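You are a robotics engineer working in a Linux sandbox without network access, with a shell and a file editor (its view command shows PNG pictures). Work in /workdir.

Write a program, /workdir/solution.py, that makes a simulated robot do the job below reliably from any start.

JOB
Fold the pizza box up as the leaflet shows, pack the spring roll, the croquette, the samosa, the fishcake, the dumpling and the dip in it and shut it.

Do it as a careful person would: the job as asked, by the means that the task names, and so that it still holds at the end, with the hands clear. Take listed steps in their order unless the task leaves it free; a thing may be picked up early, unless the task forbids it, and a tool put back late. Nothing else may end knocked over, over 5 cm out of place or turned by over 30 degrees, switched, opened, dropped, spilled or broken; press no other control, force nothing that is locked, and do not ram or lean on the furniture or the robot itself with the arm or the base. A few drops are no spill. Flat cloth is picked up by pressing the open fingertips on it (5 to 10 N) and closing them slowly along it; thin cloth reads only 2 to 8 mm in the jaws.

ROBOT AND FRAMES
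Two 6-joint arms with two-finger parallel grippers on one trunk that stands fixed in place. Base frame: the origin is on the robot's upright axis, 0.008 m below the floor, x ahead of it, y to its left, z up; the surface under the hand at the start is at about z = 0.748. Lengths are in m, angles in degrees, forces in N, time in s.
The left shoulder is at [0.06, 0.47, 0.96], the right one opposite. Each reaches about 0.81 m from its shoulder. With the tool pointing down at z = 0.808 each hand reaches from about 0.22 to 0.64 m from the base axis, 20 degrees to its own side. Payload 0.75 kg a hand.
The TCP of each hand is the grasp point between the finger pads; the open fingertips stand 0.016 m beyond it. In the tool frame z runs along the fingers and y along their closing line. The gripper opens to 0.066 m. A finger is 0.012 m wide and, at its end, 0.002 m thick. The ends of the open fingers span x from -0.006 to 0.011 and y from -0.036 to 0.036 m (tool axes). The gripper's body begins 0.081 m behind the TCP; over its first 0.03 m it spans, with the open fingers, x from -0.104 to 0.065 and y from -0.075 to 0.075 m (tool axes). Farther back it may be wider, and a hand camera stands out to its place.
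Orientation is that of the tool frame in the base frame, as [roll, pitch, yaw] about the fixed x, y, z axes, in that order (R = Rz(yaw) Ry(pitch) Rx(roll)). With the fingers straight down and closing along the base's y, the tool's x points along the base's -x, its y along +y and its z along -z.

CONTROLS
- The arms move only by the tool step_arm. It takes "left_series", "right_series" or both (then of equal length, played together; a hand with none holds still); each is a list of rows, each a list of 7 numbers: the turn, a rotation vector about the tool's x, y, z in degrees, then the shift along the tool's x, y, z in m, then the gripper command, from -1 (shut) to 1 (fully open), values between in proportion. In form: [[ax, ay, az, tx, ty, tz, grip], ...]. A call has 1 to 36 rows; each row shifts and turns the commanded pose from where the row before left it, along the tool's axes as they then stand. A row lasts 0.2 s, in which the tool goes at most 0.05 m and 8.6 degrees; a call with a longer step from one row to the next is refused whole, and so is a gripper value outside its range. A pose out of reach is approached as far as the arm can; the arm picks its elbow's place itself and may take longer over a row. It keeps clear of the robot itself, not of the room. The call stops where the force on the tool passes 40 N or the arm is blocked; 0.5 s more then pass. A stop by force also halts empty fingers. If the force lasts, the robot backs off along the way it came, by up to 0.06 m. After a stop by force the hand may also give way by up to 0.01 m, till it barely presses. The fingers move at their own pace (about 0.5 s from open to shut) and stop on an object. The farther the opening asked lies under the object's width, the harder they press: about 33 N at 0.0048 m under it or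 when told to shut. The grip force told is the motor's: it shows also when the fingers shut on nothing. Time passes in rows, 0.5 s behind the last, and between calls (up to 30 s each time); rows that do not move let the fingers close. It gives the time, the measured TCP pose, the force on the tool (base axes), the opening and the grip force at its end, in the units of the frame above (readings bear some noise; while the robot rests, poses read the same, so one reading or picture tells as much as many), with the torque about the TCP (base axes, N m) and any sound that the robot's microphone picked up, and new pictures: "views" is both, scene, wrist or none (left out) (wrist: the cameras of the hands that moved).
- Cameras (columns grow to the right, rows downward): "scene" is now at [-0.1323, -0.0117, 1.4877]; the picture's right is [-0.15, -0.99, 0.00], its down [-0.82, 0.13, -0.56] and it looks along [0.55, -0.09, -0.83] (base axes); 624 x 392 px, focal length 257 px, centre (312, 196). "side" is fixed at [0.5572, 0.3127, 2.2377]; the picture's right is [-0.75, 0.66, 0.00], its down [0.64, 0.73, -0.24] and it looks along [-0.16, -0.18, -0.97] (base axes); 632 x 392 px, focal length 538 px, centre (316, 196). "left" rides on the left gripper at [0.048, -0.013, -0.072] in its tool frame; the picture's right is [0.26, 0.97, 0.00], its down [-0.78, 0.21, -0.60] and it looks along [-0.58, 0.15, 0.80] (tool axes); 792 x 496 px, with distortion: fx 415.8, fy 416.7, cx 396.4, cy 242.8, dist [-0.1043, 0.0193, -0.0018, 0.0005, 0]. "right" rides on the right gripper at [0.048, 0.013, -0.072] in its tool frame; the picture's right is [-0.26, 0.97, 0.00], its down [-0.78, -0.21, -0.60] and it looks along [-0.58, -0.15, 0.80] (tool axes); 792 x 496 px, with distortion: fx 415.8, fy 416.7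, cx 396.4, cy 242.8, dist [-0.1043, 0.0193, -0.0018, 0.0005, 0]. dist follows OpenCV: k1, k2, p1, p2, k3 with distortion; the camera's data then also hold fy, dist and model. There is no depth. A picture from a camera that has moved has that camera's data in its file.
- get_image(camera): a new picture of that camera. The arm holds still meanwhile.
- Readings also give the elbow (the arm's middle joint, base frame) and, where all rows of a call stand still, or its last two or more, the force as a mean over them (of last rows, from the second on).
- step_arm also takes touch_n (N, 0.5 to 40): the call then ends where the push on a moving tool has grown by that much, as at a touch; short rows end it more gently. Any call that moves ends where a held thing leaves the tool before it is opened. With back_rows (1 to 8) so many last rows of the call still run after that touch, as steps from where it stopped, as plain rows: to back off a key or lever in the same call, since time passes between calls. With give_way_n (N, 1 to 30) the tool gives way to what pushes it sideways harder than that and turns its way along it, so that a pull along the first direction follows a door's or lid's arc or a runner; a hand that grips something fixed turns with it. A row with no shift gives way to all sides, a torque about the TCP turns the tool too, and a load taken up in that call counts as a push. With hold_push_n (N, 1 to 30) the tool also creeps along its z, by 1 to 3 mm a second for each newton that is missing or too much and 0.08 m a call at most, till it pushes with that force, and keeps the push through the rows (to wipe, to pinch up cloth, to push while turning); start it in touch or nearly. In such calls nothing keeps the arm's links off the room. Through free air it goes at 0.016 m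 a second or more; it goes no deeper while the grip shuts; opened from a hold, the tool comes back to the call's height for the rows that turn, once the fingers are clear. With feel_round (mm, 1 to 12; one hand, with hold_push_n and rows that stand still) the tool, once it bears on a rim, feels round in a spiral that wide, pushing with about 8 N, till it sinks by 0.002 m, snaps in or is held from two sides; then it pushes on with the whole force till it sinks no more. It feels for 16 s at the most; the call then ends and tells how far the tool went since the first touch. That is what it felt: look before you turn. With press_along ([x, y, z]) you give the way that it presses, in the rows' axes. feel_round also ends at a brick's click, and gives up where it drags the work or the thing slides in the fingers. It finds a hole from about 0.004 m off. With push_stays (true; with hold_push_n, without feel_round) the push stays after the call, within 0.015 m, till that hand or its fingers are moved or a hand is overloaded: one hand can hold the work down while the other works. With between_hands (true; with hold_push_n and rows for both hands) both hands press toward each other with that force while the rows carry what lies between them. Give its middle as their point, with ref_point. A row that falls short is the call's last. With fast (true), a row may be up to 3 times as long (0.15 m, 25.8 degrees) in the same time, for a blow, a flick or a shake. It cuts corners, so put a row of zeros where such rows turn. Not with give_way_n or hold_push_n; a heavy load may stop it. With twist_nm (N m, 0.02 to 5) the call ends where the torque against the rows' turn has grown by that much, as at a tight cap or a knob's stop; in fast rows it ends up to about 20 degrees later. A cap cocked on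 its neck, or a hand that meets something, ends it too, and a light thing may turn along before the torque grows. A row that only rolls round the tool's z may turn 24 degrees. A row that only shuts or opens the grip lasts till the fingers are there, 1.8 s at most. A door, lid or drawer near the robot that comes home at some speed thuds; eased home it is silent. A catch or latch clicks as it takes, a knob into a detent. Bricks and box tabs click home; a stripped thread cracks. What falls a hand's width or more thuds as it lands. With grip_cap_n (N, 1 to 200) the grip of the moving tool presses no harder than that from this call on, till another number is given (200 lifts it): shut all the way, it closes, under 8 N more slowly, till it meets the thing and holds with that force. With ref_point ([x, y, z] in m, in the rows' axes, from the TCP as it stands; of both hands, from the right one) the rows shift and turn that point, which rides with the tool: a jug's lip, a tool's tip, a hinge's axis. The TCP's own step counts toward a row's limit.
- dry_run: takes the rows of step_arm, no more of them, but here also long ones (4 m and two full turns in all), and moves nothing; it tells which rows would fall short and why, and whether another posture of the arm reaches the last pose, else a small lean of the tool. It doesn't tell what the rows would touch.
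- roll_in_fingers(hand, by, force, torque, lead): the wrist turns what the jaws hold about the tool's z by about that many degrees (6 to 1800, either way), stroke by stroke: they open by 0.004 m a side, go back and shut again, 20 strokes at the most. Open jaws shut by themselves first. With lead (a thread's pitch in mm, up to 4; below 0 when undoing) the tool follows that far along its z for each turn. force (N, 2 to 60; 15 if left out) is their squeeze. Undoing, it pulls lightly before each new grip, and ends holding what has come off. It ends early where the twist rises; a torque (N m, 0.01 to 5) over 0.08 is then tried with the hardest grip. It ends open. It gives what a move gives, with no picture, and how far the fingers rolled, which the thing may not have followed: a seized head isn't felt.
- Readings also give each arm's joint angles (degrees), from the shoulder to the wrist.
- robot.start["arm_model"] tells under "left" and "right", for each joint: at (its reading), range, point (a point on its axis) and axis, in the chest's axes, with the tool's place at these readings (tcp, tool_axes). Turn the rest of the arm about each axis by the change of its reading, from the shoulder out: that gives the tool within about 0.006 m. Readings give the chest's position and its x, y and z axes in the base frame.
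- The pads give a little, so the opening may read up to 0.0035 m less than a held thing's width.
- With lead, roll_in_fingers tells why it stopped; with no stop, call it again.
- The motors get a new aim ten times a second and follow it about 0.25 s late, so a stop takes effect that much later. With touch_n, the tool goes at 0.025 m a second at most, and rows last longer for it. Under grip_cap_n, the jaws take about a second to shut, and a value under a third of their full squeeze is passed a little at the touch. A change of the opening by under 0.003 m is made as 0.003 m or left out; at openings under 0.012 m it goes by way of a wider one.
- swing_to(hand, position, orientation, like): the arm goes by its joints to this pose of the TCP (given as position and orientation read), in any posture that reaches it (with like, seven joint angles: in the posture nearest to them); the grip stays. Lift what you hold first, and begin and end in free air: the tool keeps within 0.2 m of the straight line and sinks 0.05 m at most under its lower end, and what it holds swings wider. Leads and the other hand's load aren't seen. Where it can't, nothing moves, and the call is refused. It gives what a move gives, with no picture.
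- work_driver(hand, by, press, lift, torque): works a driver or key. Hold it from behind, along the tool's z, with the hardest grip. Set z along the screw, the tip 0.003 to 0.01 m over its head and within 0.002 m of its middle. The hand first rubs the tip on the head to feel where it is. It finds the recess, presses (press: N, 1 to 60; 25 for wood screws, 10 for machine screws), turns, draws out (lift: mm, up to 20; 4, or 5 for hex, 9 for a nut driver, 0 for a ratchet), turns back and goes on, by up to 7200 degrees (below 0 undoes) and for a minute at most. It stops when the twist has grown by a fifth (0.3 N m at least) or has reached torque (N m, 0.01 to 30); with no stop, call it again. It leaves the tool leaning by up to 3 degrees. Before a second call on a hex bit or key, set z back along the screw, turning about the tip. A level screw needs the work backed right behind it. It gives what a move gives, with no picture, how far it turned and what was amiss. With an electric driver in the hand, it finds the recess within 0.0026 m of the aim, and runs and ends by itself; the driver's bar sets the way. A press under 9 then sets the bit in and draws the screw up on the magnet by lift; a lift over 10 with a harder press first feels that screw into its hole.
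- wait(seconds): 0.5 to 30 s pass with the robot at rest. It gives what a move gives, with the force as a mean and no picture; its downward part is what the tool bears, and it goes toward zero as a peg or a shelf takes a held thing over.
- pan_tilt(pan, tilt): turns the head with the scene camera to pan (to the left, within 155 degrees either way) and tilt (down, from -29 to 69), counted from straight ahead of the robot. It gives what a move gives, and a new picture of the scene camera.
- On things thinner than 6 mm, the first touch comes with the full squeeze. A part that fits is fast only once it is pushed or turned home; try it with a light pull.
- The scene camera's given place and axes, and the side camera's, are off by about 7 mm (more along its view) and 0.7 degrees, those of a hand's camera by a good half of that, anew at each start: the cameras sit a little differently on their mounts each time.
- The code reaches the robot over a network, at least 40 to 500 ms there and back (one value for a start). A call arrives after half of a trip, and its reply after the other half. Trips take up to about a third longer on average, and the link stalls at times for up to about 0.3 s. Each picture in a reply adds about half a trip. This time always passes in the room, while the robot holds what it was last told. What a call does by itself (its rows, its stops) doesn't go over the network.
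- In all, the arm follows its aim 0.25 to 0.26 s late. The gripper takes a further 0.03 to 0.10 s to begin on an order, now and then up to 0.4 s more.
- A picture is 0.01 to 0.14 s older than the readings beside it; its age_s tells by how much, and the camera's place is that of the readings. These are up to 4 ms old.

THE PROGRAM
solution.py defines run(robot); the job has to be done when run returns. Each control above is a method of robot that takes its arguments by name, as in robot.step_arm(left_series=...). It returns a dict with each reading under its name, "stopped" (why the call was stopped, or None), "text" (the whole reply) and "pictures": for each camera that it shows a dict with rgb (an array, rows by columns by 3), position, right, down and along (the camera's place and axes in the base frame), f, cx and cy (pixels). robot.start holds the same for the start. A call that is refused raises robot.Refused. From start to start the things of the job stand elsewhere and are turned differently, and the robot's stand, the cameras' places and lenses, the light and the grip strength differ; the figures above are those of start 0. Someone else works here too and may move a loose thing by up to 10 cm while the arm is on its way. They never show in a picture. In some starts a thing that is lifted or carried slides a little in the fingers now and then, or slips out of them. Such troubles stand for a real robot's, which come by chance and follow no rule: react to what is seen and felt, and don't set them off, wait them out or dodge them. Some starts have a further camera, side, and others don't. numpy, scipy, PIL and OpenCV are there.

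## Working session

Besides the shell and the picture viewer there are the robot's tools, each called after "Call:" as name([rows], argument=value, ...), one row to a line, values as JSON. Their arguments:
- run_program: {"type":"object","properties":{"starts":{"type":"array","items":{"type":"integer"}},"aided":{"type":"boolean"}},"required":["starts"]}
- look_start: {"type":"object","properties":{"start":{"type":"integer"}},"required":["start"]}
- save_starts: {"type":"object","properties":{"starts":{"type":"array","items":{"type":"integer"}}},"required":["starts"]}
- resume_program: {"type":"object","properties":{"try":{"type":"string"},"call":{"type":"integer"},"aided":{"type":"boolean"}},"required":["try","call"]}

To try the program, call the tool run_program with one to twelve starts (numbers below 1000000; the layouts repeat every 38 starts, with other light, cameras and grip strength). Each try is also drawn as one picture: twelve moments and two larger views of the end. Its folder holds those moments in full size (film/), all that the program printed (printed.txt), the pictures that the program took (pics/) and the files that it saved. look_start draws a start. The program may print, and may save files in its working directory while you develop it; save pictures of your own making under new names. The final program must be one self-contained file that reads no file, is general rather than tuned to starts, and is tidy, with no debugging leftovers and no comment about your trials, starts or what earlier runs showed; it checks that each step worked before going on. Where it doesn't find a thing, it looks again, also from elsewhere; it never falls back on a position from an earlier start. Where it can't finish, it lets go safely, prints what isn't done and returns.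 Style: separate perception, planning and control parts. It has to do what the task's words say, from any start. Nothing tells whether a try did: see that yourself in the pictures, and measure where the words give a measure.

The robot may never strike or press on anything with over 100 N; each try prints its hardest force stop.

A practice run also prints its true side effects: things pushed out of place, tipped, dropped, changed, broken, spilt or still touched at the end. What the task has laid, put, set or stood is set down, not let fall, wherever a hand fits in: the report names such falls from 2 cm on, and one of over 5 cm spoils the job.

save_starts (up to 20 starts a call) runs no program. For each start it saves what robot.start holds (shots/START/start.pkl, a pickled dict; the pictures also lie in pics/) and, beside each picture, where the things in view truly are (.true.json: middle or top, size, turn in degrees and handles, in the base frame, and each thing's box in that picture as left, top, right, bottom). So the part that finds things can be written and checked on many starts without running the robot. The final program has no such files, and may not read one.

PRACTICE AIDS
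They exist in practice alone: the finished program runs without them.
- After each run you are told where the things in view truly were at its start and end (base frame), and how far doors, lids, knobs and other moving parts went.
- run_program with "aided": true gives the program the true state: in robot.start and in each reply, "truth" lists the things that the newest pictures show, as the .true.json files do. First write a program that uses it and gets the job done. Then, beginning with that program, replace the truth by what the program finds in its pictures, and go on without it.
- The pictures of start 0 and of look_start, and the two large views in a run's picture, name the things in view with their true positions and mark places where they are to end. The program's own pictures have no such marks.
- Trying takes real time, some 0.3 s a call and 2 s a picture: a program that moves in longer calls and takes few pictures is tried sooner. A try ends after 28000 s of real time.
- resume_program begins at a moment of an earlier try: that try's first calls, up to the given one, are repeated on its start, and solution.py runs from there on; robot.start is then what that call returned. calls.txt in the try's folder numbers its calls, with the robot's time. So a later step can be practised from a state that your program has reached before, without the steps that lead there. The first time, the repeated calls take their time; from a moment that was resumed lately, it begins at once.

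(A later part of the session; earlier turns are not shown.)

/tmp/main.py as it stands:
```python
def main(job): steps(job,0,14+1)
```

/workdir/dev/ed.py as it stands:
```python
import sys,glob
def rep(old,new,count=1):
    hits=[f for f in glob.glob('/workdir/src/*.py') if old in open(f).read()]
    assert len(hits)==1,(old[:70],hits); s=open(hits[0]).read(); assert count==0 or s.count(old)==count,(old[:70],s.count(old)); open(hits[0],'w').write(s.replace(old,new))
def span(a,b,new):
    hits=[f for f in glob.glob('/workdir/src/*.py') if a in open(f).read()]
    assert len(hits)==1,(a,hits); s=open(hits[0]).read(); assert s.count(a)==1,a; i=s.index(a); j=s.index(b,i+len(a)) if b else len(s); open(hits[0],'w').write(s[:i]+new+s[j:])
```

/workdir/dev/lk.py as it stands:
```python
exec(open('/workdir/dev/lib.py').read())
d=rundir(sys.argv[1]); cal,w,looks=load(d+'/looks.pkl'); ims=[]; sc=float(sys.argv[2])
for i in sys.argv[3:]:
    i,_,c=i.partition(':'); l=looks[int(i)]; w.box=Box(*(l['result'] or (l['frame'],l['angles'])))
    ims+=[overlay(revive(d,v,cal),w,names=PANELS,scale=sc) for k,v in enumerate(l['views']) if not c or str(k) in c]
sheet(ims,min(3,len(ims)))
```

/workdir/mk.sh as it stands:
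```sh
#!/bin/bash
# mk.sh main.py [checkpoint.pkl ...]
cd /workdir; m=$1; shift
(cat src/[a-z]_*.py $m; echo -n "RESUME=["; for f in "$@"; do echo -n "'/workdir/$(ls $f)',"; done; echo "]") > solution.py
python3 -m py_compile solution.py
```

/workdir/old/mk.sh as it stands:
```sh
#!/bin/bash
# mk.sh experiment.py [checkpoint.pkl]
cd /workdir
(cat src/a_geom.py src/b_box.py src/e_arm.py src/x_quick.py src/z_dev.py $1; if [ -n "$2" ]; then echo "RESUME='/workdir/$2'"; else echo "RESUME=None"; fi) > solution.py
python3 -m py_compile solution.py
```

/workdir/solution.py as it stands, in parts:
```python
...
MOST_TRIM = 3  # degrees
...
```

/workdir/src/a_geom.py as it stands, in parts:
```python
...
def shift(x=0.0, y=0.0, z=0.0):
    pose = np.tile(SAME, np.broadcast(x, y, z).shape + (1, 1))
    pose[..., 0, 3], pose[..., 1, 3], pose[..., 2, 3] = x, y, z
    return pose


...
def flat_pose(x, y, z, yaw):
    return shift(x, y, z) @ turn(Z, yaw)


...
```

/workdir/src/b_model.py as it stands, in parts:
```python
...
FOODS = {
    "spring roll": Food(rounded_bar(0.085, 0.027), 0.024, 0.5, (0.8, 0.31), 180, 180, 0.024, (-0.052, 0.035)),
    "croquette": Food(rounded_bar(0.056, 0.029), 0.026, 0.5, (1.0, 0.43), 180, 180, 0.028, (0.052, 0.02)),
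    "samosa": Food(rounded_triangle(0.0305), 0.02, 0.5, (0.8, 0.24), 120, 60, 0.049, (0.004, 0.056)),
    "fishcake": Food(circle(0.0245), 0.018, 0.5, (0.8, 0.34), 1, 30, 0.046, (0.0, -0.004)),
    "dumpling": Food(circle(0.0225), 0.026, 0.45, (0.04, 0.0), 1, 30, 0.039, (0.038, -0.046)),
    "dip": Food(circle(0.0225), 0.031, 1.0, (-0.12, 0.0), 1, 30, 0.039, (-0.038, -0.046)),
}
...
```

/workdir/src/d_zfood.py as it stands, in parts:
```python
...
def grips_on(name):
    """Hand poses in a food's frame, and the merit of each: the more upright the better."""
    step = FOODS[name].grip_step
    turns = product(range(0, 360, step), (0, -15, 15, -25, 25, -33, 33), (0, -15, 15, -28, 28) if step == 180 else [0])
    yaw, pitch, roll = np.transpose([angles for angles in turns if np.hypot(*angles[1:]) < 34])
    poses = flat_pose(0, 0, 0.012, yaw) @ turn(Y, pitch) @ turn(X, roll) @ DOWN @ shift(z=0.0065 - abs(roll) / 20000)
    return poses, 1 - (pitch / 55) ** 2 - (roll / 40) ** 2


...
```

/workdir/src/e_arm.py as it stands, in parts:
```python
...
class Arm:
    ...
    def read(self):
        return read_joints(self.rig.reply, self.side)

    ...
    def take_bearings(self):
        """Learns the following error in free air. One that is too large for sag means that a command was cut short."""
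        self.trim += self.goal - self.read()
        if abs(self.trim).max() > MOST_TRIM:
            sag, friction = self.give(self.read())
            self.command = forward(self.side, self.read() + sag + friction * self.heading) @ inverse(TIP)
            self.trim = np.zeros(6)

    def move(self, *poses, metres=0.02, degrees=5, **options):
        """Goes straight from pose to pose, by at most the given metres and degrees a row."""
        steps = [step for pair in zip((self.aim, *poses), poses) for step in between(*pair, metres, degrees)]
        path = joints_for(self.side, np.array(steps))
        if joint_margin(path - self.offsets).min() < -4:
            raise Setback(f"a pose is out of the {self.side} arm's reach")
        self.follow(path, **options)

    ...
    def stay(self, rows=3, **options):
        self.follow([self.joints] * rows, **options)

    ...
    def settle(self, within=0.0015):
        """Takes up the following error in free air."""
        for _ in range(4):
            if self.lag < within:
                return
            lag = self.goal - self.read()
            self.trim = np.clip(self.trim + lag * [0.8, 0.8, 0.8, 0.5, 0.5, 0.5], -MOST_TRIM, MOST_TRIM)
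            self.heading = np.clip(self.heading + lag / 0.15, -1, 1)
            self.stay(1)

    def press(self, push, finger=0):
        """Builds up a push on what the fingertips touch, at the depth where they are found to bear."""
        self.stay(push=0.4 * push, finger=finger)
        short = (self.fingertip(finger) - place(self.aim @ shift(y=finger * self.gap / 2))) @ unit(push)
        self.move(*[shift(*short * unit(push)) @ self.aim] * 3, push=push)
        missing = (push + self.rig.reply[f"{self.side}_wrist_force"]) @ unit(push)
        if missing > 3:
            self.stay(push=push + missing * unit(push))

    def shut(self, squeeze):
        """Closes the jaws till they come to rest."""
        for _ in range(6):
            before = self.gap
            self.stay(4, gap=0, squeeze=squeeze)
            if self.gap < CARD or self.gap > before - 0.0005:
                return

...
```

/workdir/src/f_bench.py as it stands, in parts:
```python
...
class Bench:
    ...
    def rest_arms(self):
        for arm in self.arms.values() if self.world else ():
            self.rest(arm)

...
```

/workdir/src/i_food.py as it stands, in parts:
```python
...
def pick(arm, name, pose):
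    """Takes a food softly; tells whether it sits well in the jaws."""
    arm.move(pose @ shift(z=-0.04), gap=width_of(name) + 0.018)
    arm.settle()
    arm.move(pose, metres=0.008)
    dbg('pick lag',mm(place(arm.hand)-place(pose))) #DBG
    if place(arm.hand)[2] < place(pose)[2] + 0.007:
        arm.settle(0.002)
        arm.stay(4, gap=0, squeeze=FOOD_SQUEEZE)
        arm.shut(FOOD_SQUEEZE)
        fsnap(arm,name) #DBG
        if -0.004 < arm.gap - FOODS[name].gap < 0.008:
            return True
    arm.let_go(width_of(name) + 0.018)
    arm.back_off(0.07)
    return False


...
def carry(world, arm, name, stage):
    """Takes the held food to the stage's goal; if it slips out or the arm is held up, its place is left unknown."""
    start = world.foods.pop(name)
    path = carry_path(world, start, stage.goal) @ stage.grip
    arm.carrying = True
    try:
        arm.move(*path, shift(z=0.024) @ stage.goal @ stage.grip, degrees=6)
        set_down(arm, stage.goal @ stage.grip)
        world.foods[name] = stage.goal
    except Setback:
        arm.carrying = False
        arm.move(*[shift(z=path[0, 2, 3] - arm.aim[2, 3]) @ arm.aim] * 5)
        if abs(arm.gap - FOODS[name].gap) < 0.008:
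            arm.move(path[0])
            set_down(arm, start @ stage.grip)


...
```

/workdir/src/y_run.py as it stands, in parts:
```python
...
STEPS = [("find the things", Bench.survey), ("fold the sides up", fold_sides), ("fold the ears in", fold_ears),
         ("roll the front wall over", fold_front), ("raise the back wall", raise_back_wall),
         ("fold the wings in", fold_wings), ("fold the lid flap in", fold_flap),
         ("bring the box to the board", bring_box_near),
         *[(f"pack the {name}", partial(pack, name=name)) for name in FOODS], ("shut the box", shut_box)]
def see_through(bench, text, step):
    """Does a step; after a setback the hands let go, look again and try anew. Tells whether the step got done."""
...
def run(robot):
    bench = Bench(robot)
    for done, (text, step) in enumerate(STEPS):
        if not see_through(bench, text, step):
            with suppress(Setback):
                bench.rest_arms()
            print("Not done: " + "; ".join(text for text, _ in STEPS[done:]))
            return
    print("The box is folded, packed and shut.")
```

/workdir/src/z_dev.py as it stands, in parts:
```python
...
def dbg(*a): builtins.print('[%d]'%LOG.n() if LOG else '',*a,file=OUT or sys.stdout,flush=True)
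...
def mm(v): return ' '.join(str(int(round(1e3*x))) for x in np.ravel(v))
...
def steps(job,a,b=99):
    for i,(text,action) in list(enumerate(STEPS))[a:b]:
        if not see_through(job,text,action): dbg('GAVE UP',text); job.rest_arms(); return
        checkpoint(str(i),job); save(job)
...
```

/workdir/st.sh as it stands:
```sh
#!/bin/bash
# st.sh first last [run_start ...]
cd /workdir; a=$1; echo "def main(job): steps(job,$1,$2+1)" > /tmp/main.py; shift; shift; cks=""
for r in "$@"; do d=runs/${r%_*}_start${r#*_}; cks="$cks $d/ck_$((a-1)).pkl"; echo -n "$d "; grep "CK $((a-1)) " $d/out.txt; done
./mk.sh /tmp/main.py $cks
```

View /tmp/m.png

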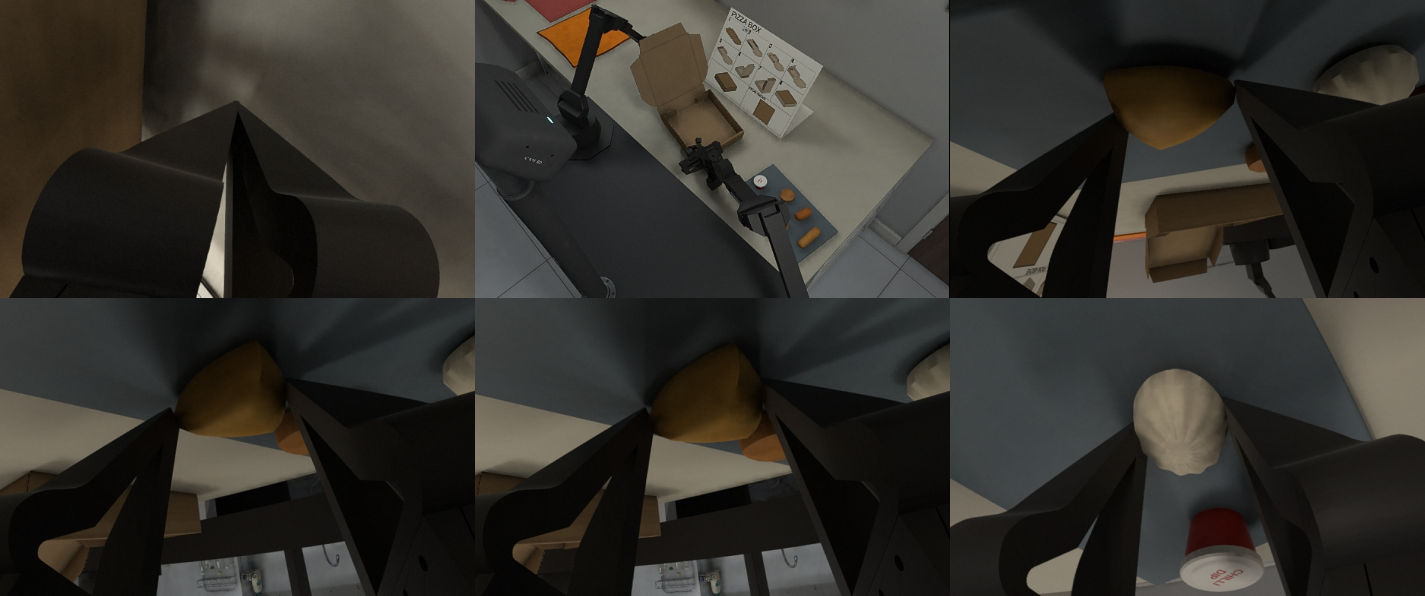

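```bash
cd /workdir; python3 - <<'E'
exec(open('dev/ed.py').read())
span('''        """Takes up the following error in free air."""''','''    def press(''','''        """Takes up the following error, unless the hand turns out to rest on something."""
        trim, first_lag = self.trim, self.lag
        for _ in range(4):
            if self.lag < within:
                return
            lag = self.goal - self.read()
            self.trim = np.clip(self.trim + lag * [0.8, 0.8, 0.8, 0.5, 0.5, 0.5], -MOST_TRIM, MOST_TRIM)
            self.heading = np.clip(self.heading + lag / 0.15, -1, 1)
            self.stay(1)
        if self.lag > max(0.75 * first_lag, 0.003):
            dbg('blocked settle',mm(first_lag),mm(self.lag)) #DBG
            self.trim = trim

''')
rep('''    step = FOODS[name].grip_step
''','''    step, height = FOODS[name].grip_step, np.clip(FOODS[name].height / 2, 0.01, 0.012)
''')
rep('flat_pose(0, 0, 0.012, yaw)','flat_pose(0, 0, height, yaw)')
rep('180, 180, 0.024,','180, 180, 0.023,'); rep('120, 60, 0.049,','120, 60, 0.048,'); rep('(0.04, 0.0), 1, 30, 0.039','(0.04, 0.0), 1, 30, 0.036'); rep('(-0.12, 0.0), 1, 30, 0.039','(-0.12, 0.0), 1, 30, 0.038')
rep('if -0.004 < arm.gap - FOODS[name].gap < 0.008:','if -0.005 < arm.gap - FOODS[name].gap < 0.008:')
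rep('''        arm.move(*path, shift(z=0.024) @ stage.goal @ stage.grip, degrees=6)
''','''        arm.move(path[0], metres=0.012)
        arm.take_bearings()
        arm.move(*path[1:], path[-1], shift(z=0.024) @ stage.goal @ stage.grip, degrees=6)
''')
span('''    for done, (text, step) in enumerate(STEPS):''',None,'''    steps = list(STEPS)
    while steps and see_through(bench, *steps[0]):
        steps.pop(0)
    with suppress(Setback):
        bench.rest_arms()
    print("Not done: " + "; ".join(text for text, _ in steps) if steps else "The box is folded, packed and shut.")
''')
E
rm -f /tmp/m.png; python3 dev/lk.py 085_20 0.6 29 30
```

```text
(no output)
```

View /tmp/m.png

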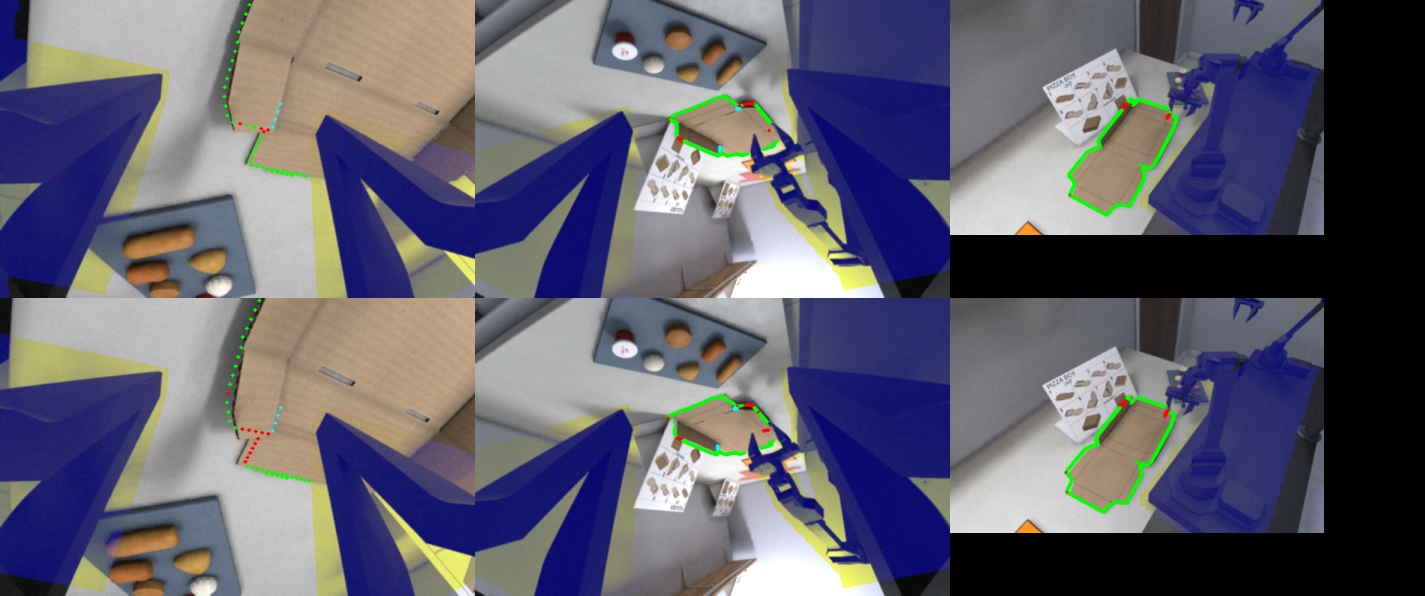

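```bash
cd /workdir; cat dev/reg.py; nproc; free -g | head -2; ls runs | tr '\n' ' ' | tail -c 900; df -h /workdir | tail -1
```

```text
exec(open('/workdir/dev/lib.py').read())
from multiprocessing import Pool
_fb=fit_box; SH=[]
def fit_box(*a,**k):
    r=_fb(*a,**k); SH.append(round(r[1],2)); return r
def one(a):
    r,i=a; d=rundir(r); cal,w,looks=load(d+'/looks.pkl'); l=looks[i]; w.box=Box(l['frame'],l['angles']); views=[revive(d,v,cal) for v in l['views']]; SH.clear(); t=time.time(); T=l['truth']
    try: b=track_box(views,w,l['ranges'])
    except Setback as e: return r,i,'FAIL '+str(e),list(SH),time.time()-t
    bad=''
    for n in l['ranges']:
        if n in T and abs(T[n]['now']-b.angles[n])>4: bad+=' %s=%d/%d'%(short(n),b.angles[n],T[n]['now'])
    if 'pizza box' in T:
        e=(place(b.frame)-T['pizza box']['centre'])[:2]; e0=np.median([(place(k['result'][0])-k['truth']['pizza box']['centre'])[:2] for k in looks if k['result'] and 'pizza box' in k['truth']],0)
        if np.linalg.norm(e-e0)>0.0035: bad+=' pos '+mm(e-e0)
    return r,i,bad,list(SH),time.time()-t
if __name__=='__main__':
    J=[]
    for a in sys.argv[1:]:
        r,_,k=a.partition(':'); n=len(load(rundir(r)+'/looks.pkl')[2]); J+=[(r,i) for i in (eval('np.r_[%s]'%k) if k else range(n))]
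    R=Pool(2).map(one,J,1)
    for r,i,bad,sh,t in R:
        if bad or len(R)<12: print(r,i,bad,*sh)
    print(len(R),'looks; share pct',np.percentile([max(x[3]) for x in R if not x[2]] or [0],[0,10,50,90]),'time %.1f'%np.mean([x[4] for x in R]))
2
               total        used        free      shared  buff/cache   available
Mem:               3           0           3           0           0           3
23_start8 024_start8 025_start8 026_start8 027_start8 028_start8 029_start8 030_start8 031_start8 032_start8 033_start8 034_start8 035_start8 036_start8 037_start8 038_start8 039_start8 040_start8 041_start8 042_start8 043_start8 044_start8 045_start8 046_start8 047_start8 048_start8 049_start8 050_start8 051_start8 052_start8 053_start8 054_start8 055_start8 056_start8 057_start10 057_start15 057_start6 058_start10 058_start23 059_start10 060_start10 061_start10 062_start10 063_start10 064_start10 065_start10 066_start10 067_start10 068_start23 069_start23 070_start23 071_start23 072_start23 073_start23 074_start23 075_start23 076_start23 077_start23 078_start23 079_start23 080_start2 080_start34 080_start5 080_start9 081_start0 081_start1 081_start15 081_start20 081_start34 081_start7 082_start0 083_start0 084_start7 085_start0 085_start1 085_start15 085_start20 085_start34 085_start7 /dev/vda        252G  6.5G   75G   8% /
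```

```bash
cd /workdir; time OMP_NUM_THREADS=1 python3 dev/sim.py 2>&1 | cut -c1-110 | tail -42; ./st.sh 0 14
```

```text
0: fFo [39,19,4] nNo [35,17,0] eeeeRL2w2w1f2 [34,7,0] {r15r21r33r15r15r0}C 11s
1: fFo [37,42,-20] nNo [35,22,8] ee [35,24,0] eeRL2w2w2f2 [33,9,-8] {r25r25r0~l0r15r15r0}C 18s
2: nNo [39,29,-8] fFoeeeeR [41,22,-8] Lwwf [38,6,-8] {r15r25r0~l0r15r15r0}C 11s
3: nNofFoe [39,21,0] eeeRLwwf [36,6,0] {r25r29r33r15r15r0}C 7s
4: fFon2N1oe [34,2,-16] eeeRLwwf{r15r15r15r0r0r0}C 2s
5: fFo [43,29,0] nNo [39,27,-8] eeeeR [39,22,0] Lwwf [34,14,0] {l15r15~l0r15~l0r25r25r15}C 9s
6: fFonNo [39,26,-8] eeeeR [39,22,0] Lwwf [36,12,0] {r33r0>l15r0>l15l25r25r15}C 11s
7: fFo [41,36,-24] nNoeee [40,25,-8] eRLwwf [33,19,-8] {r15>l0r0>l0r0>l0r0>l0l15l15}C 8s
8: nNo [38,20,8] fFoeeeeRLw [38,20,0] wf [35,6,-8] {r15r21r33r15r0r15}C 10s
9: fFo [39,20,-8] nN2oeeeeRLwwf [33,7,-8] {r15r21r33r15r0r0}C 4s
10: fF SLIDE[29,25,2] o [40,29,8] nNo [38,29,-8] eeeeR [39,22,0] Lwwf [36,14,8] {l0l28l33r33r0>l0r15}C 7s
11: nNo [39,27,-8] fFoeeeeR [40,21,-8] Lwwf [35,6,-8] {r15r25r33r15r0r0}C 9s
12: nNo [35,26,0] fFoeeeeRL2w2w2f2 [36,15,8] {l25r0>l15l25r0>l15l33r15}C 6s
13: nNo [36,24,16] fFo [39,26,-8] eeeeR2 [39,22,0] Lwwf [36,14,8] {r33r0>l0r0>l0l25r0>l0r15}C 11s
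14: fFo [43,24,-8] nNoeeee [40,27,-8] R [40,22,0] Lwwf [34,16,0] {l15l33l15r33l25r15}C 12s
15: nN SLIDE[48,21,-25] o [49,17,40] fFo [50,22,-48] eee [49,22,-16] e [50,19,-40] R2 [49,16,0] Lwwf [44,9,-16
16: fFo [41,35,-32] nNoeee [38,20,0] eRLwwf [34,7,0] {r15r21r33r15r15r0}C 8s
17: f1Fo [43,19,0] nNoe [38,20,0] eeeRLwwf [34,7,0] {r15r21r33r15r15r0}C 7s
18: nNo [35,25,0] fFoeeeeRL2w2w2f2 [33,7,-16] {r15r15r33r15r0r0}C 5s
19: fFo [41,22,-8] nNoeeeeRLwwf [33,7,-8] {r28~l0r21r33r15r0r0}C 7s
20:  SLIDE[30,29,-13] fFo [43,32,0] nNo [40,27,-8] eeee [38,29,-8] R [39,22,0] Lwwf [35,19,-8] {l0l28l25r0>l0r
21: f SLIDE[36,11,-10] Fo [43,19,0] nNoe [36,19,0] eeeRLwwf [34,7,0] {r29r21r33r15r15r0}C 8s
22: nNo [36,27,0] fFoeeeeR [38,24,0] Lwwf [36,7,0] {r15r29r33r15r15r0}C 11s
23: nNo [36,26,0] fFoeeeeR [39,22,0] Lwwf [39,6,-8] {r25r33r0~l0r15r15r15}C 11s
24: nNo [35,25,0] fFoeeeeRL2w2w2f2 [34,7,0] {r21~l0r21r33r15r15r0}C 9s
25:  SLIDE[30,25,-7] fFo [41,35,-24] nNoeee [36,21,0] eRLwwf [33,9,-16] {r25r25r0~l0r15r0r0}C 8s
26: nNo [38,29,-8] fFoeeeeR [39,22,-8] Lwwf [34,7,-8] {r15r21r33r15r0r0}C 11s
27: fFo [38,34,16] nN1o [36,25,0] eeeeRL1w1w1f1 [33,9,-8] {r15r25r0~l0r15r15r0}C 6s
28: nNo [38,20,8] fFoeeeeRLw [38,20,0] wf [36,6,0] {r15r21r25r15r15r0}C 12s
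29: nNo [35,25,0] fFoeeeeRL2w2w2f2 [36,6,0] {r28~l0r21r25r15r15r0}C 9s
30: fFo [41,14,8] nNoe [38,20,0] eeeRLwwf [34,7,0] {r15r21r33r15r15r25}C 12s
31: nNo [36,26,0] fFoeeeeR [39,22,0] Lwwf [43,2,0] {r15r29r25r15r15r0}C 16s
32: fFon2Noe [39,22,0] eeeRLwwf [35,6,0] {r15r21r33r15r15r15}C 7s
33: fFo [44,25,-8] nNoeeeeR [44,20,-8] Lwwf [33,7,-8] {r15r21r33r15r0r0}C 12s
34: fFo [41,24,0] nNoeeeeRLwwf [34,7,0] {r15r21r33r15r15r0}C 6s
35: fFo [41,22,-8] nNoeeeeRLwwf [33,7,-8] {r15r21r33r15r0r0}C 8s
36: nNo [38,20,8] fFoeeeeRLw [39,20,0] wf [36,6,0] {r15r29r33r15r15r0}C 11s
37: fF1o [44,32,-8] nNo [38,29,-8] eeeeR [39,22,0] Lwwf [38,15,0] {r21>l0l21r0>l0l15l25l15}C 10s
real	3m13.729s
user	5m50.610s
sys	0m23.926s
```

Call:
run_program(starts=[48,63,75,44,50,51,59,42,52,65], aided=true)

```text
start 48: the program ran to its end; ended at 3069 s after 2017 calls; force stops 4, the hardest at 42 N; side effects: none; picture: runs/086_start48/film.png
truly, at the start (base frame, m): pizza box middle [0.253, 0.247, 0.741], turned 2.0 degrees; spring roll middle [0.339, -0.047, 0.762], turned -157.0 degrees; pizza box inside top [0.253, 0.248, 0.743], turned 2.0 degrees; croquette middle [0.324, -0.124, 0.763], turned -166.0 degrees; samosa middle [0.41, -0.11, 0.76], turned -151.0 degrees; fishcake middle [0.345, -0.201, 0.759], turned -161.0 degrees; dumpling middle [0.43, -0.188, 0.763], turned -169.0 degrees; dip middle [0.415, -0.267, 0.765], turned -146.0 degrees; chopping board middle [0.378, -0.158, 0.745], turned -161.0 degrees; pizza box inner wall middle [0.259, 0.057, 0.741], turned to 0.0 degrees (shut 90.0, open 0.0); pizza box wall top middle [0.258, 0.086, 0.741], turned to -0.0 degrees (shut 90.0, open 0.0); pizza box front wall middle [0.257, 0.114, 0.741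], turned to -0.0 degrees (shut 90.0, open 0.0); pizza box right front ear middle [0.384, 0.118, 0.741], turned to -0.0 degrees (shut 90.0, open 0.0); pizza box left front ear middle [0.13, 0.11, 0.741], turned to -0.0 degrees (shut 90.0, open 0.0); pizza box right side middle [0.38, 0.251, 0.741], turned to 0.0 degrees (shut 90.0, open 0.0); pizza box left side middle [0.126, 0.243, 0.741], turned to -0.0 degrees (shut 90.0, open 0.0)
truly, at the end (base frame, m): pizza box middle [0.373, 0.303, 0.741], turned -6.0 degrees; spring roll middle [0.339, -0.047, 0.762], turned -157.0 degrees; pizza box inside top [0.373, 0.305, 0.743], turned -6.0 degrees; croquette middle [0.324, -0.124, 0.763], turned -166.0 degrees; samosa middle [0.41, -0.11, 0.76], turned -151.0 degrees; fishcake middle [0.345, -0.201, 0.759], turned -161.0 degrees; dumpling middle [0.43, -0.188, 0.763], turned -169.0 degrees; dip middle [0.415, -0.267, 0.765], turned -146.0 degrees; pizza box left back ear middle [0.308, 0.413, 0.769], turned to 91.5 degrees (shut 90.0, open 0.0); pizza box left side middle [0.27, 0.313, 0.767], turned to 85.1 degrees (shut 90.0, open 0.0); pizza box back wall middle [0.386, 0.435, 0.741], turned to -0.0 degrees (shut 90.0, open 0.0); pizza box right back ear middle [0.458, 0.398, 0.769], turned to 92.4 degrees (shut 90.0, open 0.0); pizza box left lid wing middle [0.281, 0.576, 0.741], turned to 0.2 degrees (shut 90.0, open 0.0); pizza box lid middle [0.398, 0.561, 0.741], turned to 0.0 degrees (shut 90.0, open 0.0); pizza box inner wall middle [0.362, 0.192, 0.794], turned to 68.9 degrees (shut 90.0, open 0.0); pizza box left front ear middle [0.289, 0.207, 0.769], turned to 87.5 degrees (shut 90.0, open 0.0)
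truly, parts that move: pizza box inner wall turns from 90 (shut) to 0 (open) degrees: 0 at the start, 0 to 119.1 on the way, 68.9 at the end; pizza box wall top turns from 90 (shut) to 0 (open) degrees: -0 at the start, -0 to 86.1 on the way, 46 at the end; pizza box front wall turns from 90 (shut) to 0 (open) degrees: -0 at the start, -1.2 to 91.5 on the way, 53.3 at the end; pizza box right front ear turns from 90 (shut) to 0 (open) degrees: -0 at the start, -11.9 to 158.8 on the way, 88 at the end; pizza box left front ear turns from 90 (shut) to 0 (open) degrees: -0 at the start, -5.4 to 158.9 on the way, 87.5 at the end; pizza box right side turns from 90 (shut) to 0 (open) degrees: 0 at the start, 0 to 140.9 on the way, 84.9 at the end; pizza box left side turns from 90 (shut) to 0 (open) degrees: -0 at the start, -0 to 138.1 on the way, 85.1 at the end; pizza box back wall turns from 90 (shut) to 0 (open) degrees: -0 at the start, -1.2 to 1.7 on the way, -0 at the end
Trying to fold the sides up: the left arm was stopped in row 1 (left hand): the force on the tool passed its limit at 42 N (the readings are from after the stop); the commanded pose is now the measured one
Trying to roll the front wall over: the inner wall does not come up to the front wall
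Trying to roll the front wall over: the left arm was stopped in row 3 (left hand): the force on the tool passed its limit at 40 N (the readings are from after the stop); the commanded pose is now the measured one
Trying to roll the front wall over: the tabs of the front wall do not click in
Trying to roll the front wall over: the left arm was stopped in row 3 (left hand): the force on the tool passed its limit at 40 N (the readings are from after the stop) (hand on the other arm); the commanded pose is now the measured one
Trying to roll the front wall over: a pose is out of the right arm's reach
Trying to roll the front wall over: the left arm was stopped in row 3 (left hand): the force on the tool passed its limit at 42 N (the readings are from after the stop); the commanded pose is now the measured one

start 63: the program ran to its end; ended at 2116 s after 1130 calls; force stops 0; side effects: none; picture: runs/086_start63/film.png
truly, at the start (base frame, m): pizza box middle [0.348, 0.246, 0.749], turned -7.0 degrees; spring roll middle [0.386, -0.098, 0.77], turned -180.0 degrees; pizza box inside top [0.348, 0.247, 0.751], turned -7.0 degrees; croquette middle [0.342, -0.163, 0.77], turned 171.0 degrees; samosa middle [0.426, -0.183, 0.768], turned -174.0 degrees; fishcake middle [0.331, -0.242, 0.767], turned 176.0 degrees; dumpling middle [0.415, -0.263, 0.771], turned 168.0 degrees; dip middle [0.37, -0.33, 0.773], turned -169.0 degrees; chopping board middle [0.378, -0.215, 0.753], turned 176.0 degrees; pizza box wall top middle [0.327, 0.086, 0.749], turned to -0.0 degrees (shut 90.0, open 0.0); pizza box inner wall middle [0.324, 0.058, 0.749], turned to 0.0 degrees (shut 90.0, open 0.0); pizza box front wall middle [0.331, 0.115, 0.749],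 turned to -0.0 degrees (shut 90.0, open 0.0); pizza box left front ear middle [0.205, 0.13, 0.749], turned to -0.0 degrees (shut 90.0, open 0.0); pizza box left side middle [0.222, 0.262, 0.749], turned to 0.0 degrees (shut 90.0, open 0.0); pizza box right front ear middle [0.457, 0.098, 0.749], turned to -0.0 degrees (shut 90.0, open 0.0); pizza box right side middle [0.474, 0.23, 0.749], turned to 0.0 degrees (shut 90.0, open 0.0)
truly, at the end (base frame, m): pizza box middle [0.335, 0.092, 0.749], turned -9.0 degrees; spring roll middle [0.287, 0.133, 0.763], turned -94.0 degrees; pizza box inside top [0.335, 0.093, 0.751], turned -9.0 degrees; croquette middle [0.388, 0.099, 0.763], turned -103.0 degrees; samosa middle [0.356, 0.154, 0.761], turned -69.0 degrees; fishcake middle [0.337, 0.089, 0.76], turned -162.0 degrees; dumpling middle [0.364, 0.036, 0.764], turned -172.0 degrees; dip middle [0.291, 0.05, 0.766], turned -148.0 degrees; pizza box back wall middle [0.352, 0.198, 0.775], turned to 88.1 degrees (shut 90.0, open 0.0); chopping board middle [0.379, -0.215, 0.753], turned 176.0 degrees; pizza box right back ear middle [0.423, 0.182, 0.775], turned to 89.5 degrees (shut 90.0, open 0.0); pizza box lid middle [0.336, 0.098, 0.797], turned to 93.8 degrees (shut 90.0, open 0.0); pizza box left lid wing middle [0.241, 0.111, 0.777], turned to 93.3 degrees (shut 90.0, open 0.0); pizza box left side middle [0.234, 0.108, 0.775], turned to 89.6 degrees (shut 90.0, open 0.0)
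truly, parts that move: pizza box wall top turns from 90 (shut) to 0 (open) degrees: -0 at the start, -0.1 to 98.1 on the way, 89.6 at the end; pizza box inner wall turns from 90 (shut) to 0 (open) degrees: 0 at the start, 0 to 105.3 on the way, 89.6 at the end; pizza box front wall turns from 90 (shut) to 0 (open) degrees: -0 at the start, -1.4 to 91.3 on the way, 89.4 at the end; pizza box left front ear turns from 90 (shut) to 0 (open) degrees: -0 at the start, -4.5 to 158.2 on the way, 89.6 at the end; pizza box left side turns from 90 (shut) to 0 (open) degrees: 0 at the start, 0 to 137.5 on the way, 89.6 at the end; pizza box right front ear turns from 90 (shut) to 0 (open) degrees: -0 at the start, -12.2 to 157.6 on the way, 89.6 at the end; pizza box right side turns from 90 (shut) to 0 (open) degrees: 0 at the start, 0 to 140.8 on the way, 89.5 at the end; pizza box back wall turns from 90 (shut) to 0 (open) degrees: -0 at the start, -1.4 to 90.6 on the way, 88.1 at the end

start 75: the program ran to its end; ended at 1932 s after 1108 calls; force stops 0; side effects: none; picture: runs/086_start75/film.png
truly, at the start (base frame, m): pizza box middle [0.361, 0.222, 0.741], turned -13.0 degrees; spring roll middle [0.528, -0.167, 0.762], turned 95.0 degrees; pizza box inside top [0.362, 0.223, 0.743], turned -13.0 degrees; croquette middle [0.459, -0.129, 0.763], turned 86.0 degrees; samosa middle [0.447, -0.215, 0.76], turned 101.0 degrees; fishcake middle [0.379, -0.126, 0.759], turned 91.0 degrees; dumpling middle [0.366, -0.211, 0.763], turned 83.0 degrees; dip middle [0.295, -0.173, 0.765], turned 106.0 degrees; chopping board middle [0.41, -0.17, 0.745], turned 91.0 degrees; pizza box front wall middle [0.333, 0.093, 0.741], turned to -0.0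 degrees (shut 90.0, open 0.0); pizza box wall top middle [0.326, 0.064, 0.741], turned to -0.0 degrees (shut 90.0, open 0.0); pizza box inner wall middle [0.32, 0.037, 0.741], turned to 0.0 degrees (shut 90.0, open 0.0); pizza box right front ear middle [0.457, 0.065, 0.741], turned to -0.0 degrees (shut 90.0, open 0.0); pizza box left front ear middle [0.209, 0.12, 0.741], turned to -0.0 degrees (shut 90.0, open 0.0); pizza box right side middle [0.486, 0.194, 0.741], turned to 0.0 degrees (shut 90.0, open 0.0); pizza box left side middle [0.237, 0.249, 0.741], turned to 0.0 degrees (shut 90.0, open 0.0)
truly, at the end (base frame, m): pizza box middle [0.365, 0.125, 0.741], turned -8.0 degrees; spring roll middle [0.318, 0.165, 0.755], turned 82.0 degrees; pizza box inside top [0.365, 0.126, 0.743], turned -8.0 degrees; croquette middle [0.42, 0.135, 0.756], turned 82.0 degrees; samosa middle [0.378, 0.177, 0.753], turned -10.0 degrees; fishcake middle [0.366, 0.118, 0.752], turned 84.0 degrees; dumpling middle [0.395, 0.071, 0.756], turned 75.0 degrees; dip middle [0.32, 0.081, 0.758], turned 97.0 degrees; pizza box left back ear middle [0.306, 0.236, 0.767], turned to 92.4 degrees (shut 90.0, open 0.0); pizza box back wall middle [0.38, 0.231, 0.767], turned to 87.8 degrees (shut 90.0, open 0.0); pizza box right back ear middle [0.451, 0.216, 0.767], turned to 92.4 degrees (shut 90.0, open 0.0); pizza box left lid wing middle [0.27, 0.142, 0.772], turned to 92.7 degrees (shut 90.0, open 0.0); pizza box lid middle [0.365, 0.132, 0.793], turned to 92.1 degrees (shut 90.0, open 0.0); pizza box left side middle [0.264, 0.139, 0.767], turned to 89.6 degrees (shut 90.0, open 0.0); chopping board middle [0.41, -0.17, 0.745], turned 91.0 degrees
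truly, parts that move: pizza box front wall turns from 90 (shut) to 0 (open) degrees: -0 at the start, -2.8 to 91.2 on the way, 89.4 at the end; pizza box wall top turns from 90 (shut) to 0 (open) degrees: -0 at the start, -0.1 to 98.3 on the way, 91.7 at the end; pizza box inner wall turns from 90 (shut) to 0 (open) degrees: 0 at the start, 0 to 108.3 on the way, 87.5 at the end; pizza box right front ear turns from 90 (shut) to 0 (open) degrees: -0 at the start, -12.6 to 158.2 on the way, 89.6 at the end; pizza box left front ear turns from 90 (shut) to 0 (open) degrees: -0 at the start, -5.7 to 159 on the way, 89.6 at the end; pizza box right side turns from 90 (shut) to 0 (open) degrees: 0 at the start, 0 to 141.2 on the way, 89.5 at the end; pizza box left side turns from 90 (shut) to 0 (open) degrees: 0 at the start, -0.1 to 138.2 on the way, 89.6 at the end; pizza box back wall turns from 90 (shut) to 0 (open) degrees: -0 at the start, -0.8 to 90.6 on the way, 87.8 at the end

start 44: the program ran to its end; ended at 2876 s after 1882 calls; force stops 2, the hardest at 40 N; side effects: none; picture: runs/086_start44/film.png
truly, at the start (base frame, m): pizza box middle [0.44, 0.202, 0.743], turned 12.0 degrees; spring roll middle [0.527, -0.146, 0.763], turned 93.0 degrees; pizza box inside top [0.439, 0.204, 0.745], turned 12.0 degrees; croquette middle [0.46, -0.105, 0.764], turned 84.0 degrees; samosa middle [0.444, -0.191, 0.762], turned 99.0 degrees; fishcake middle [0.38, -0.099, 0.761], turned 89.0 degrees; dumpling middle [0.364, -0.183, 0.765], turned 81.0 degrees; dip middle [0.294, -0.142, 0.767], turned 104.0 degrees; chopping board middle [0.409, -0.144, 0.747], turned 89.0 degrees; pizza box left side middle [0.316, 0.175, 0.743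], turned to 0.0 degrees (shut 90.0, open 0.0); pizza box left front ear middle [0.344, 0.045, 0.743], turned to -0.0 degrees (shut 90.0, open 0.0); pizza box front wall middle [0.468, 0.073, 0.743], turned to -0.0 degrees (shut 90.0, open 0.0); pizza box left back ear middle [0.288, 0.304, 0.743], turned to 0.0 degrees (shut 90.0, open 0.0); pizza box wall top middle [0.474, 0.044, 0.743], turned to -0.0 degrees (shut 90.0, open 0.0); pizza box inner wall middle [0.48, 0.017, 0.743], turned to 0.0 degrees (shut 90.0, open 0.0); pizza box back wall middle [0.412, 0.331, 0.743], turned to -0.0 degrees (shut 90.0, open 0.0)
truly, at the end (base frame, m): pizza box middle [0.378, 0.215, 0.743], turned 9.0 degrees; spring roll middle [0.527, -0.146, 0.763], turned 93.0 degrees; pizza box inside top [0.378, 0.216, 0.745], turned 9.0 degrees; croquette middle [0.46, -0.105, 0.764], turned 84.0 degrees; samosa middle [0.444, -0.191, 0.762], turned 99.0 degrees; fishcake middle [0.38, -0.099, 0.761], turned 89.0 degrees; dumpling middle [0.364, -0.183, 0.765], turned 81.0 degrees; dip middle [0.294, -0.142, 0.767], turned 104.0 degrees; pizza box left back ear middle [0.286, 0.303, 0.772], turned to 92.1 degrees (shut 90.0, open 0.0); pizza box lid middle [0.337, 0.471, 0.743], turned to 0.1 degrees (shut 90.0, open 0.0); pizza box left lid wing middle [0.221, 0.455, 0.743], turned to 1.1 degrees (shut 90.0, open 0.0); pizza box back wall middle [0.357, 0.345, 0.743], turned to -0.1 degrees (shut 90.0, open 0.0); pizza box right back ear middle [0.438, 0.328, 0.773], turned to 91.8 degrees (shut 90.0, open 0.0); pizza box lid flap middle [0.317, 0.591, 0.743], turned to 0.3 degrees (shut 90.0, open 0.0); pizza box right lid wing middle [0.452, 0.493, 0.743], turned to 0.7 degrees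 (shut 90.0, open 0.0); pizza box left side middle [0.275, 0.198, 0.769], turned to 82.1 degrees (shut 90.0, open 0.0)
truly, parts that move: pizza box left side turns from 90 (shut) to 0 (open) degrees: 0 at the start, 0 to 137.4 on the way, 82.1 at the end; pizza box left front ear turns from 90 (shut) to 0 (open) degrees: -0 at the start, -4.4 to 158.2 on the way, 94.6 at the end; pizza box front wall turns from 90 (shut) to 0 (open) degrees: -0 at the start, -0.6 to 91.5 on the way, 14 at the end; pizza box left back ear turns from 90 (shut) to 0 (open) degrees: 0 at the start, -4.4 to 157.8 on the way, 92.1 at the end; pizza box wall top turns from 90 (shut) to 0 (open) degrees: -0 at the start, -0.1 to 88.6 on the way, 47.9 at the end; pizza box inner wall turns from 90 (shut) to 0 (open) degrees: 0 at the start, 0 to 113.6 on the way, 65.9 at the end; pizza box back wall turns from 90 (shut) to 0 (open) degrees: -0 at the start, -5.5 to 1.7 on the way, -0.1 at the end; pizza box left lid wing turns from 90 (shut) to 0 (open) degrees: 0 at the start, 0 to 1.2 on the way, 1.1 at the end
Trying to roll the front wall over: the left arm was stopped in row 3 (left hand): the force on the tool passed its limit at 40 N (the readings are from after the stop); the commanded pose is now the measured one
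Trying to roll the front wall over: the left arm was stopped in row 2 (left hand): the force on the tool passed its limit at 40 N (the readings are from after the stop); the commanded pose is now the measured one
Trying to roll the front wall over: the inner wall does not come up to the front wall
Trying to roll the front wall over: the tabs of the front wall do not click in
Trying to roll the front wall over: the tabs of the front wall do not click in
Trying to roll the front wall over: the tabs of the front wall do not click in

start 50: the program ran to its end; ended at 2547 s after 1246 calls; force stops 1, the hardest at 40 N; side effects: none; picture: runs/086_start50/film.png
truly, at the start (base frame, m): pizza box middle [0.414, 0.244, 0.737], turned 1.0 degrees; spring roll middle [0.326, -0.13, 0.758], turned -81.0 degrees; pizza box inside top [0.414, 0.245, 0.739], turned 1.0 degrees; croquette middle [0.397, -0.164, 0.759], turned -90.0 degrees; samosa middle [0.404, -0.077, 0.756], turned -75.0 degrees; fishcake middle [0.477, -0.162, 0.755], turned -85.0 degrees; dumpling middle [0.485, -0.076, 0.759], turned -93.0 degrees; dip middle [0.558, -0.11, 0.761], turned -70.0 degrees; chopping board middle [0.443, -0.119, 0.741], turned -85.0 degrees; pizza box left front ear middle [0.291, 0.108, 0.737], turned to -0.0 degrees (shut 90.0, open 0.0); pizza box left side middle [0.287, 0.241, 0.737], turned to 0.0 degrees (shut 90.0, open 0.0); pizza box front wall middle [0.417, 0.112, 0.737], turned to -0.0 degrees (shut 90.0, open 0.0); pizza box wall top middle [0.418, 0.083, 0.737], turned to -0.0 degrees (shut 90.0, open 0.0); pizza box inner wall middle [0.419, 0.054, 0.737], turned to 0.0 degrees (shut 90.0, open 0.0); pizza box left back ear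 middle [0.284, 0.372, 0.737], turned to 0.0 degrees (shut 90.0, open 0.0); pizza box right front ear middle [0.544, 0.114, 0.737], turned to -0.0 degrees (shut 90.0, open 0.0)
truly, at the end (base frame, m): pizza box middle [0.381, 0.15, 0.737], turned 1.0 degrees; spring roll middle [0.326, 0.187, 0.751], turned 91.0 degrees; croquette middle [0.429, 0.172, 0.752], turned -90.0 degrees; samosa middle [0.384, 0.208, 0.749], turned -3.0 degrees; fishcake middle [0.382, 0.145, 0.748], turned -52.0 degrees; dumpling middle [0.416, 0.114, 0.752], turned -123.0 degrees; dip middle [0.341, 0.1, 0.754], turned -70.0 degrees; pizza box left back ear middle [0.307, 0.251, 0.763], turned to 92.6 degrees (shut 90.0, open 0.0); pizza box back wall middle [0.38, 0.258, 0.763], turned to 87.9 degrees (shut 90.0, open 0.0); pizza box right back ear middle [0.453, 0.253, 0.763], turned to 92.4 degrees (shut 90.0, open 0.0); pizza box lid middle [0.381, 0.157, 0.789], turned to 92.1 degrees (shut 90.0, open 0.0); pizza box left lid wing middle [0.285, 0.152, 0.768], turned to 92.9 degrees (shut 90.0, open 0.0); pizza box left side middle [0.28, 0.149, 0.763], turned to 89.8 degrees (shut 90.0, open 0.0); pizza box right lid wing middle [0.477, 0.154, 0.768], turned to 92.5 degrees (shut 90.0, open 0.0); pizza box right side middle [0.483, 0.151, 0.763], turned to 89.6 degrees (shut 90.0, open 0.0)
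truly, parts that move: pizza box left front ear turns from 90 (shut) to 0 (open) degrees: -0 at the start, -5 to 158.8 on the way, 89.6 at the end; pizza box left side turns from 90 (shut) to 0 (open) degrees: 0 at the start, 0 to 137.9 on the way, 89.8 at the end; pizza box front wall turns from 90 (shut) to 0 (open) degrees: -0 at the start, -2.8 to 91.3 on the way, 89.4 at the end; pizza box wall top turns from 90 (shut) to 0 (open) degrees: -0 at the start, -0.1 to 97.1 on the way, 89.5 at the end; pizza box inner wall turns from 90 (shut) to 0 (open) degrees: 0 at the start, 0 to 108 on the way, 89.7 at the end; pizza box left back ear turns from 90 (shut) to 0 (open) degrees: 0 at the start, -5.2 to 158.8 on the way, 92.6 at the end; pizza box right front ear turns from 90 (shut) to 0 (open) degrees: -0 at the start, -14 to 158.9 on the way, 89.6 at the end; pizza box back wall turns from 90 (shut) to 0 (open) degrees: -0 at the start, -0.9 to 90.6 on the way, 87.9 at the end
Trying to roll the front wall over: the left arm was stopped in row 3 (left hand): the force on the tool passed its limit at 40 N (the readings are from after the stop); the commanded pose is now the measured one

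start 51: the program ran to its end; ended at 2335 s after 1250 calls; force stops 0; side effects: none; picture: runs/086_start51/film.png
truly, at the start (base frame, m): pizza box middle [0.402, 0.259, 0.734], turned 5.0 degrees; spring roll middle [0.521, -0.172, 0.755], turned 77.0 degrees; pizza box inside top [0.402, 0.26, 0.736], turned 5.0 degrees; croquette middle [0.468, -0.114, 0.756], turned 68.0 degrees; samosa middle [0.429, -0.192, 0.753], turned 83.0 degrees; fishcake middle [0.392, -0.086, 0.752], turned 73.0 degrees; dumpling middle [0.354, -0.164, 0.756], turned 65.0 degrees; dip middle [0.298, -0.105, 0.758], turned 88.0 degrees; pizza box front wall middle [0.413, 0.127, 0.734], turned to -0.0 degrees (shut 90.0, open 0.0); pizza box left side middle [0.275, 0.248, 0.734], turned to 0.0 degrees (shut 90.0, open 0.0); pizza box wall top middle [0.416, 0.098, 0.734], turned to -0.0 degrees (shut 90.0, open 0.0); pizza box left front ear middle [0.287, 0.116, 0.734], turned to -0.0 degrees (shut 90.0, open 0.0); chopping board middle [0.408, -0.138, 0.738], turned 73.0 degrees; pizza box inner wall middle [0.418, 0.07, 0.734], turned to 0.0 degrees (shut 90.0, open 0.0); pizza box right side middle [0.529, 0.27, 0.734], turned to 0.0 degrees (shut 90.0, open 0.0); pizza box right front ear middle [0.54, 0.138, 0.734], turned to -0.0 degrees (shut 90.0, open 0.0)
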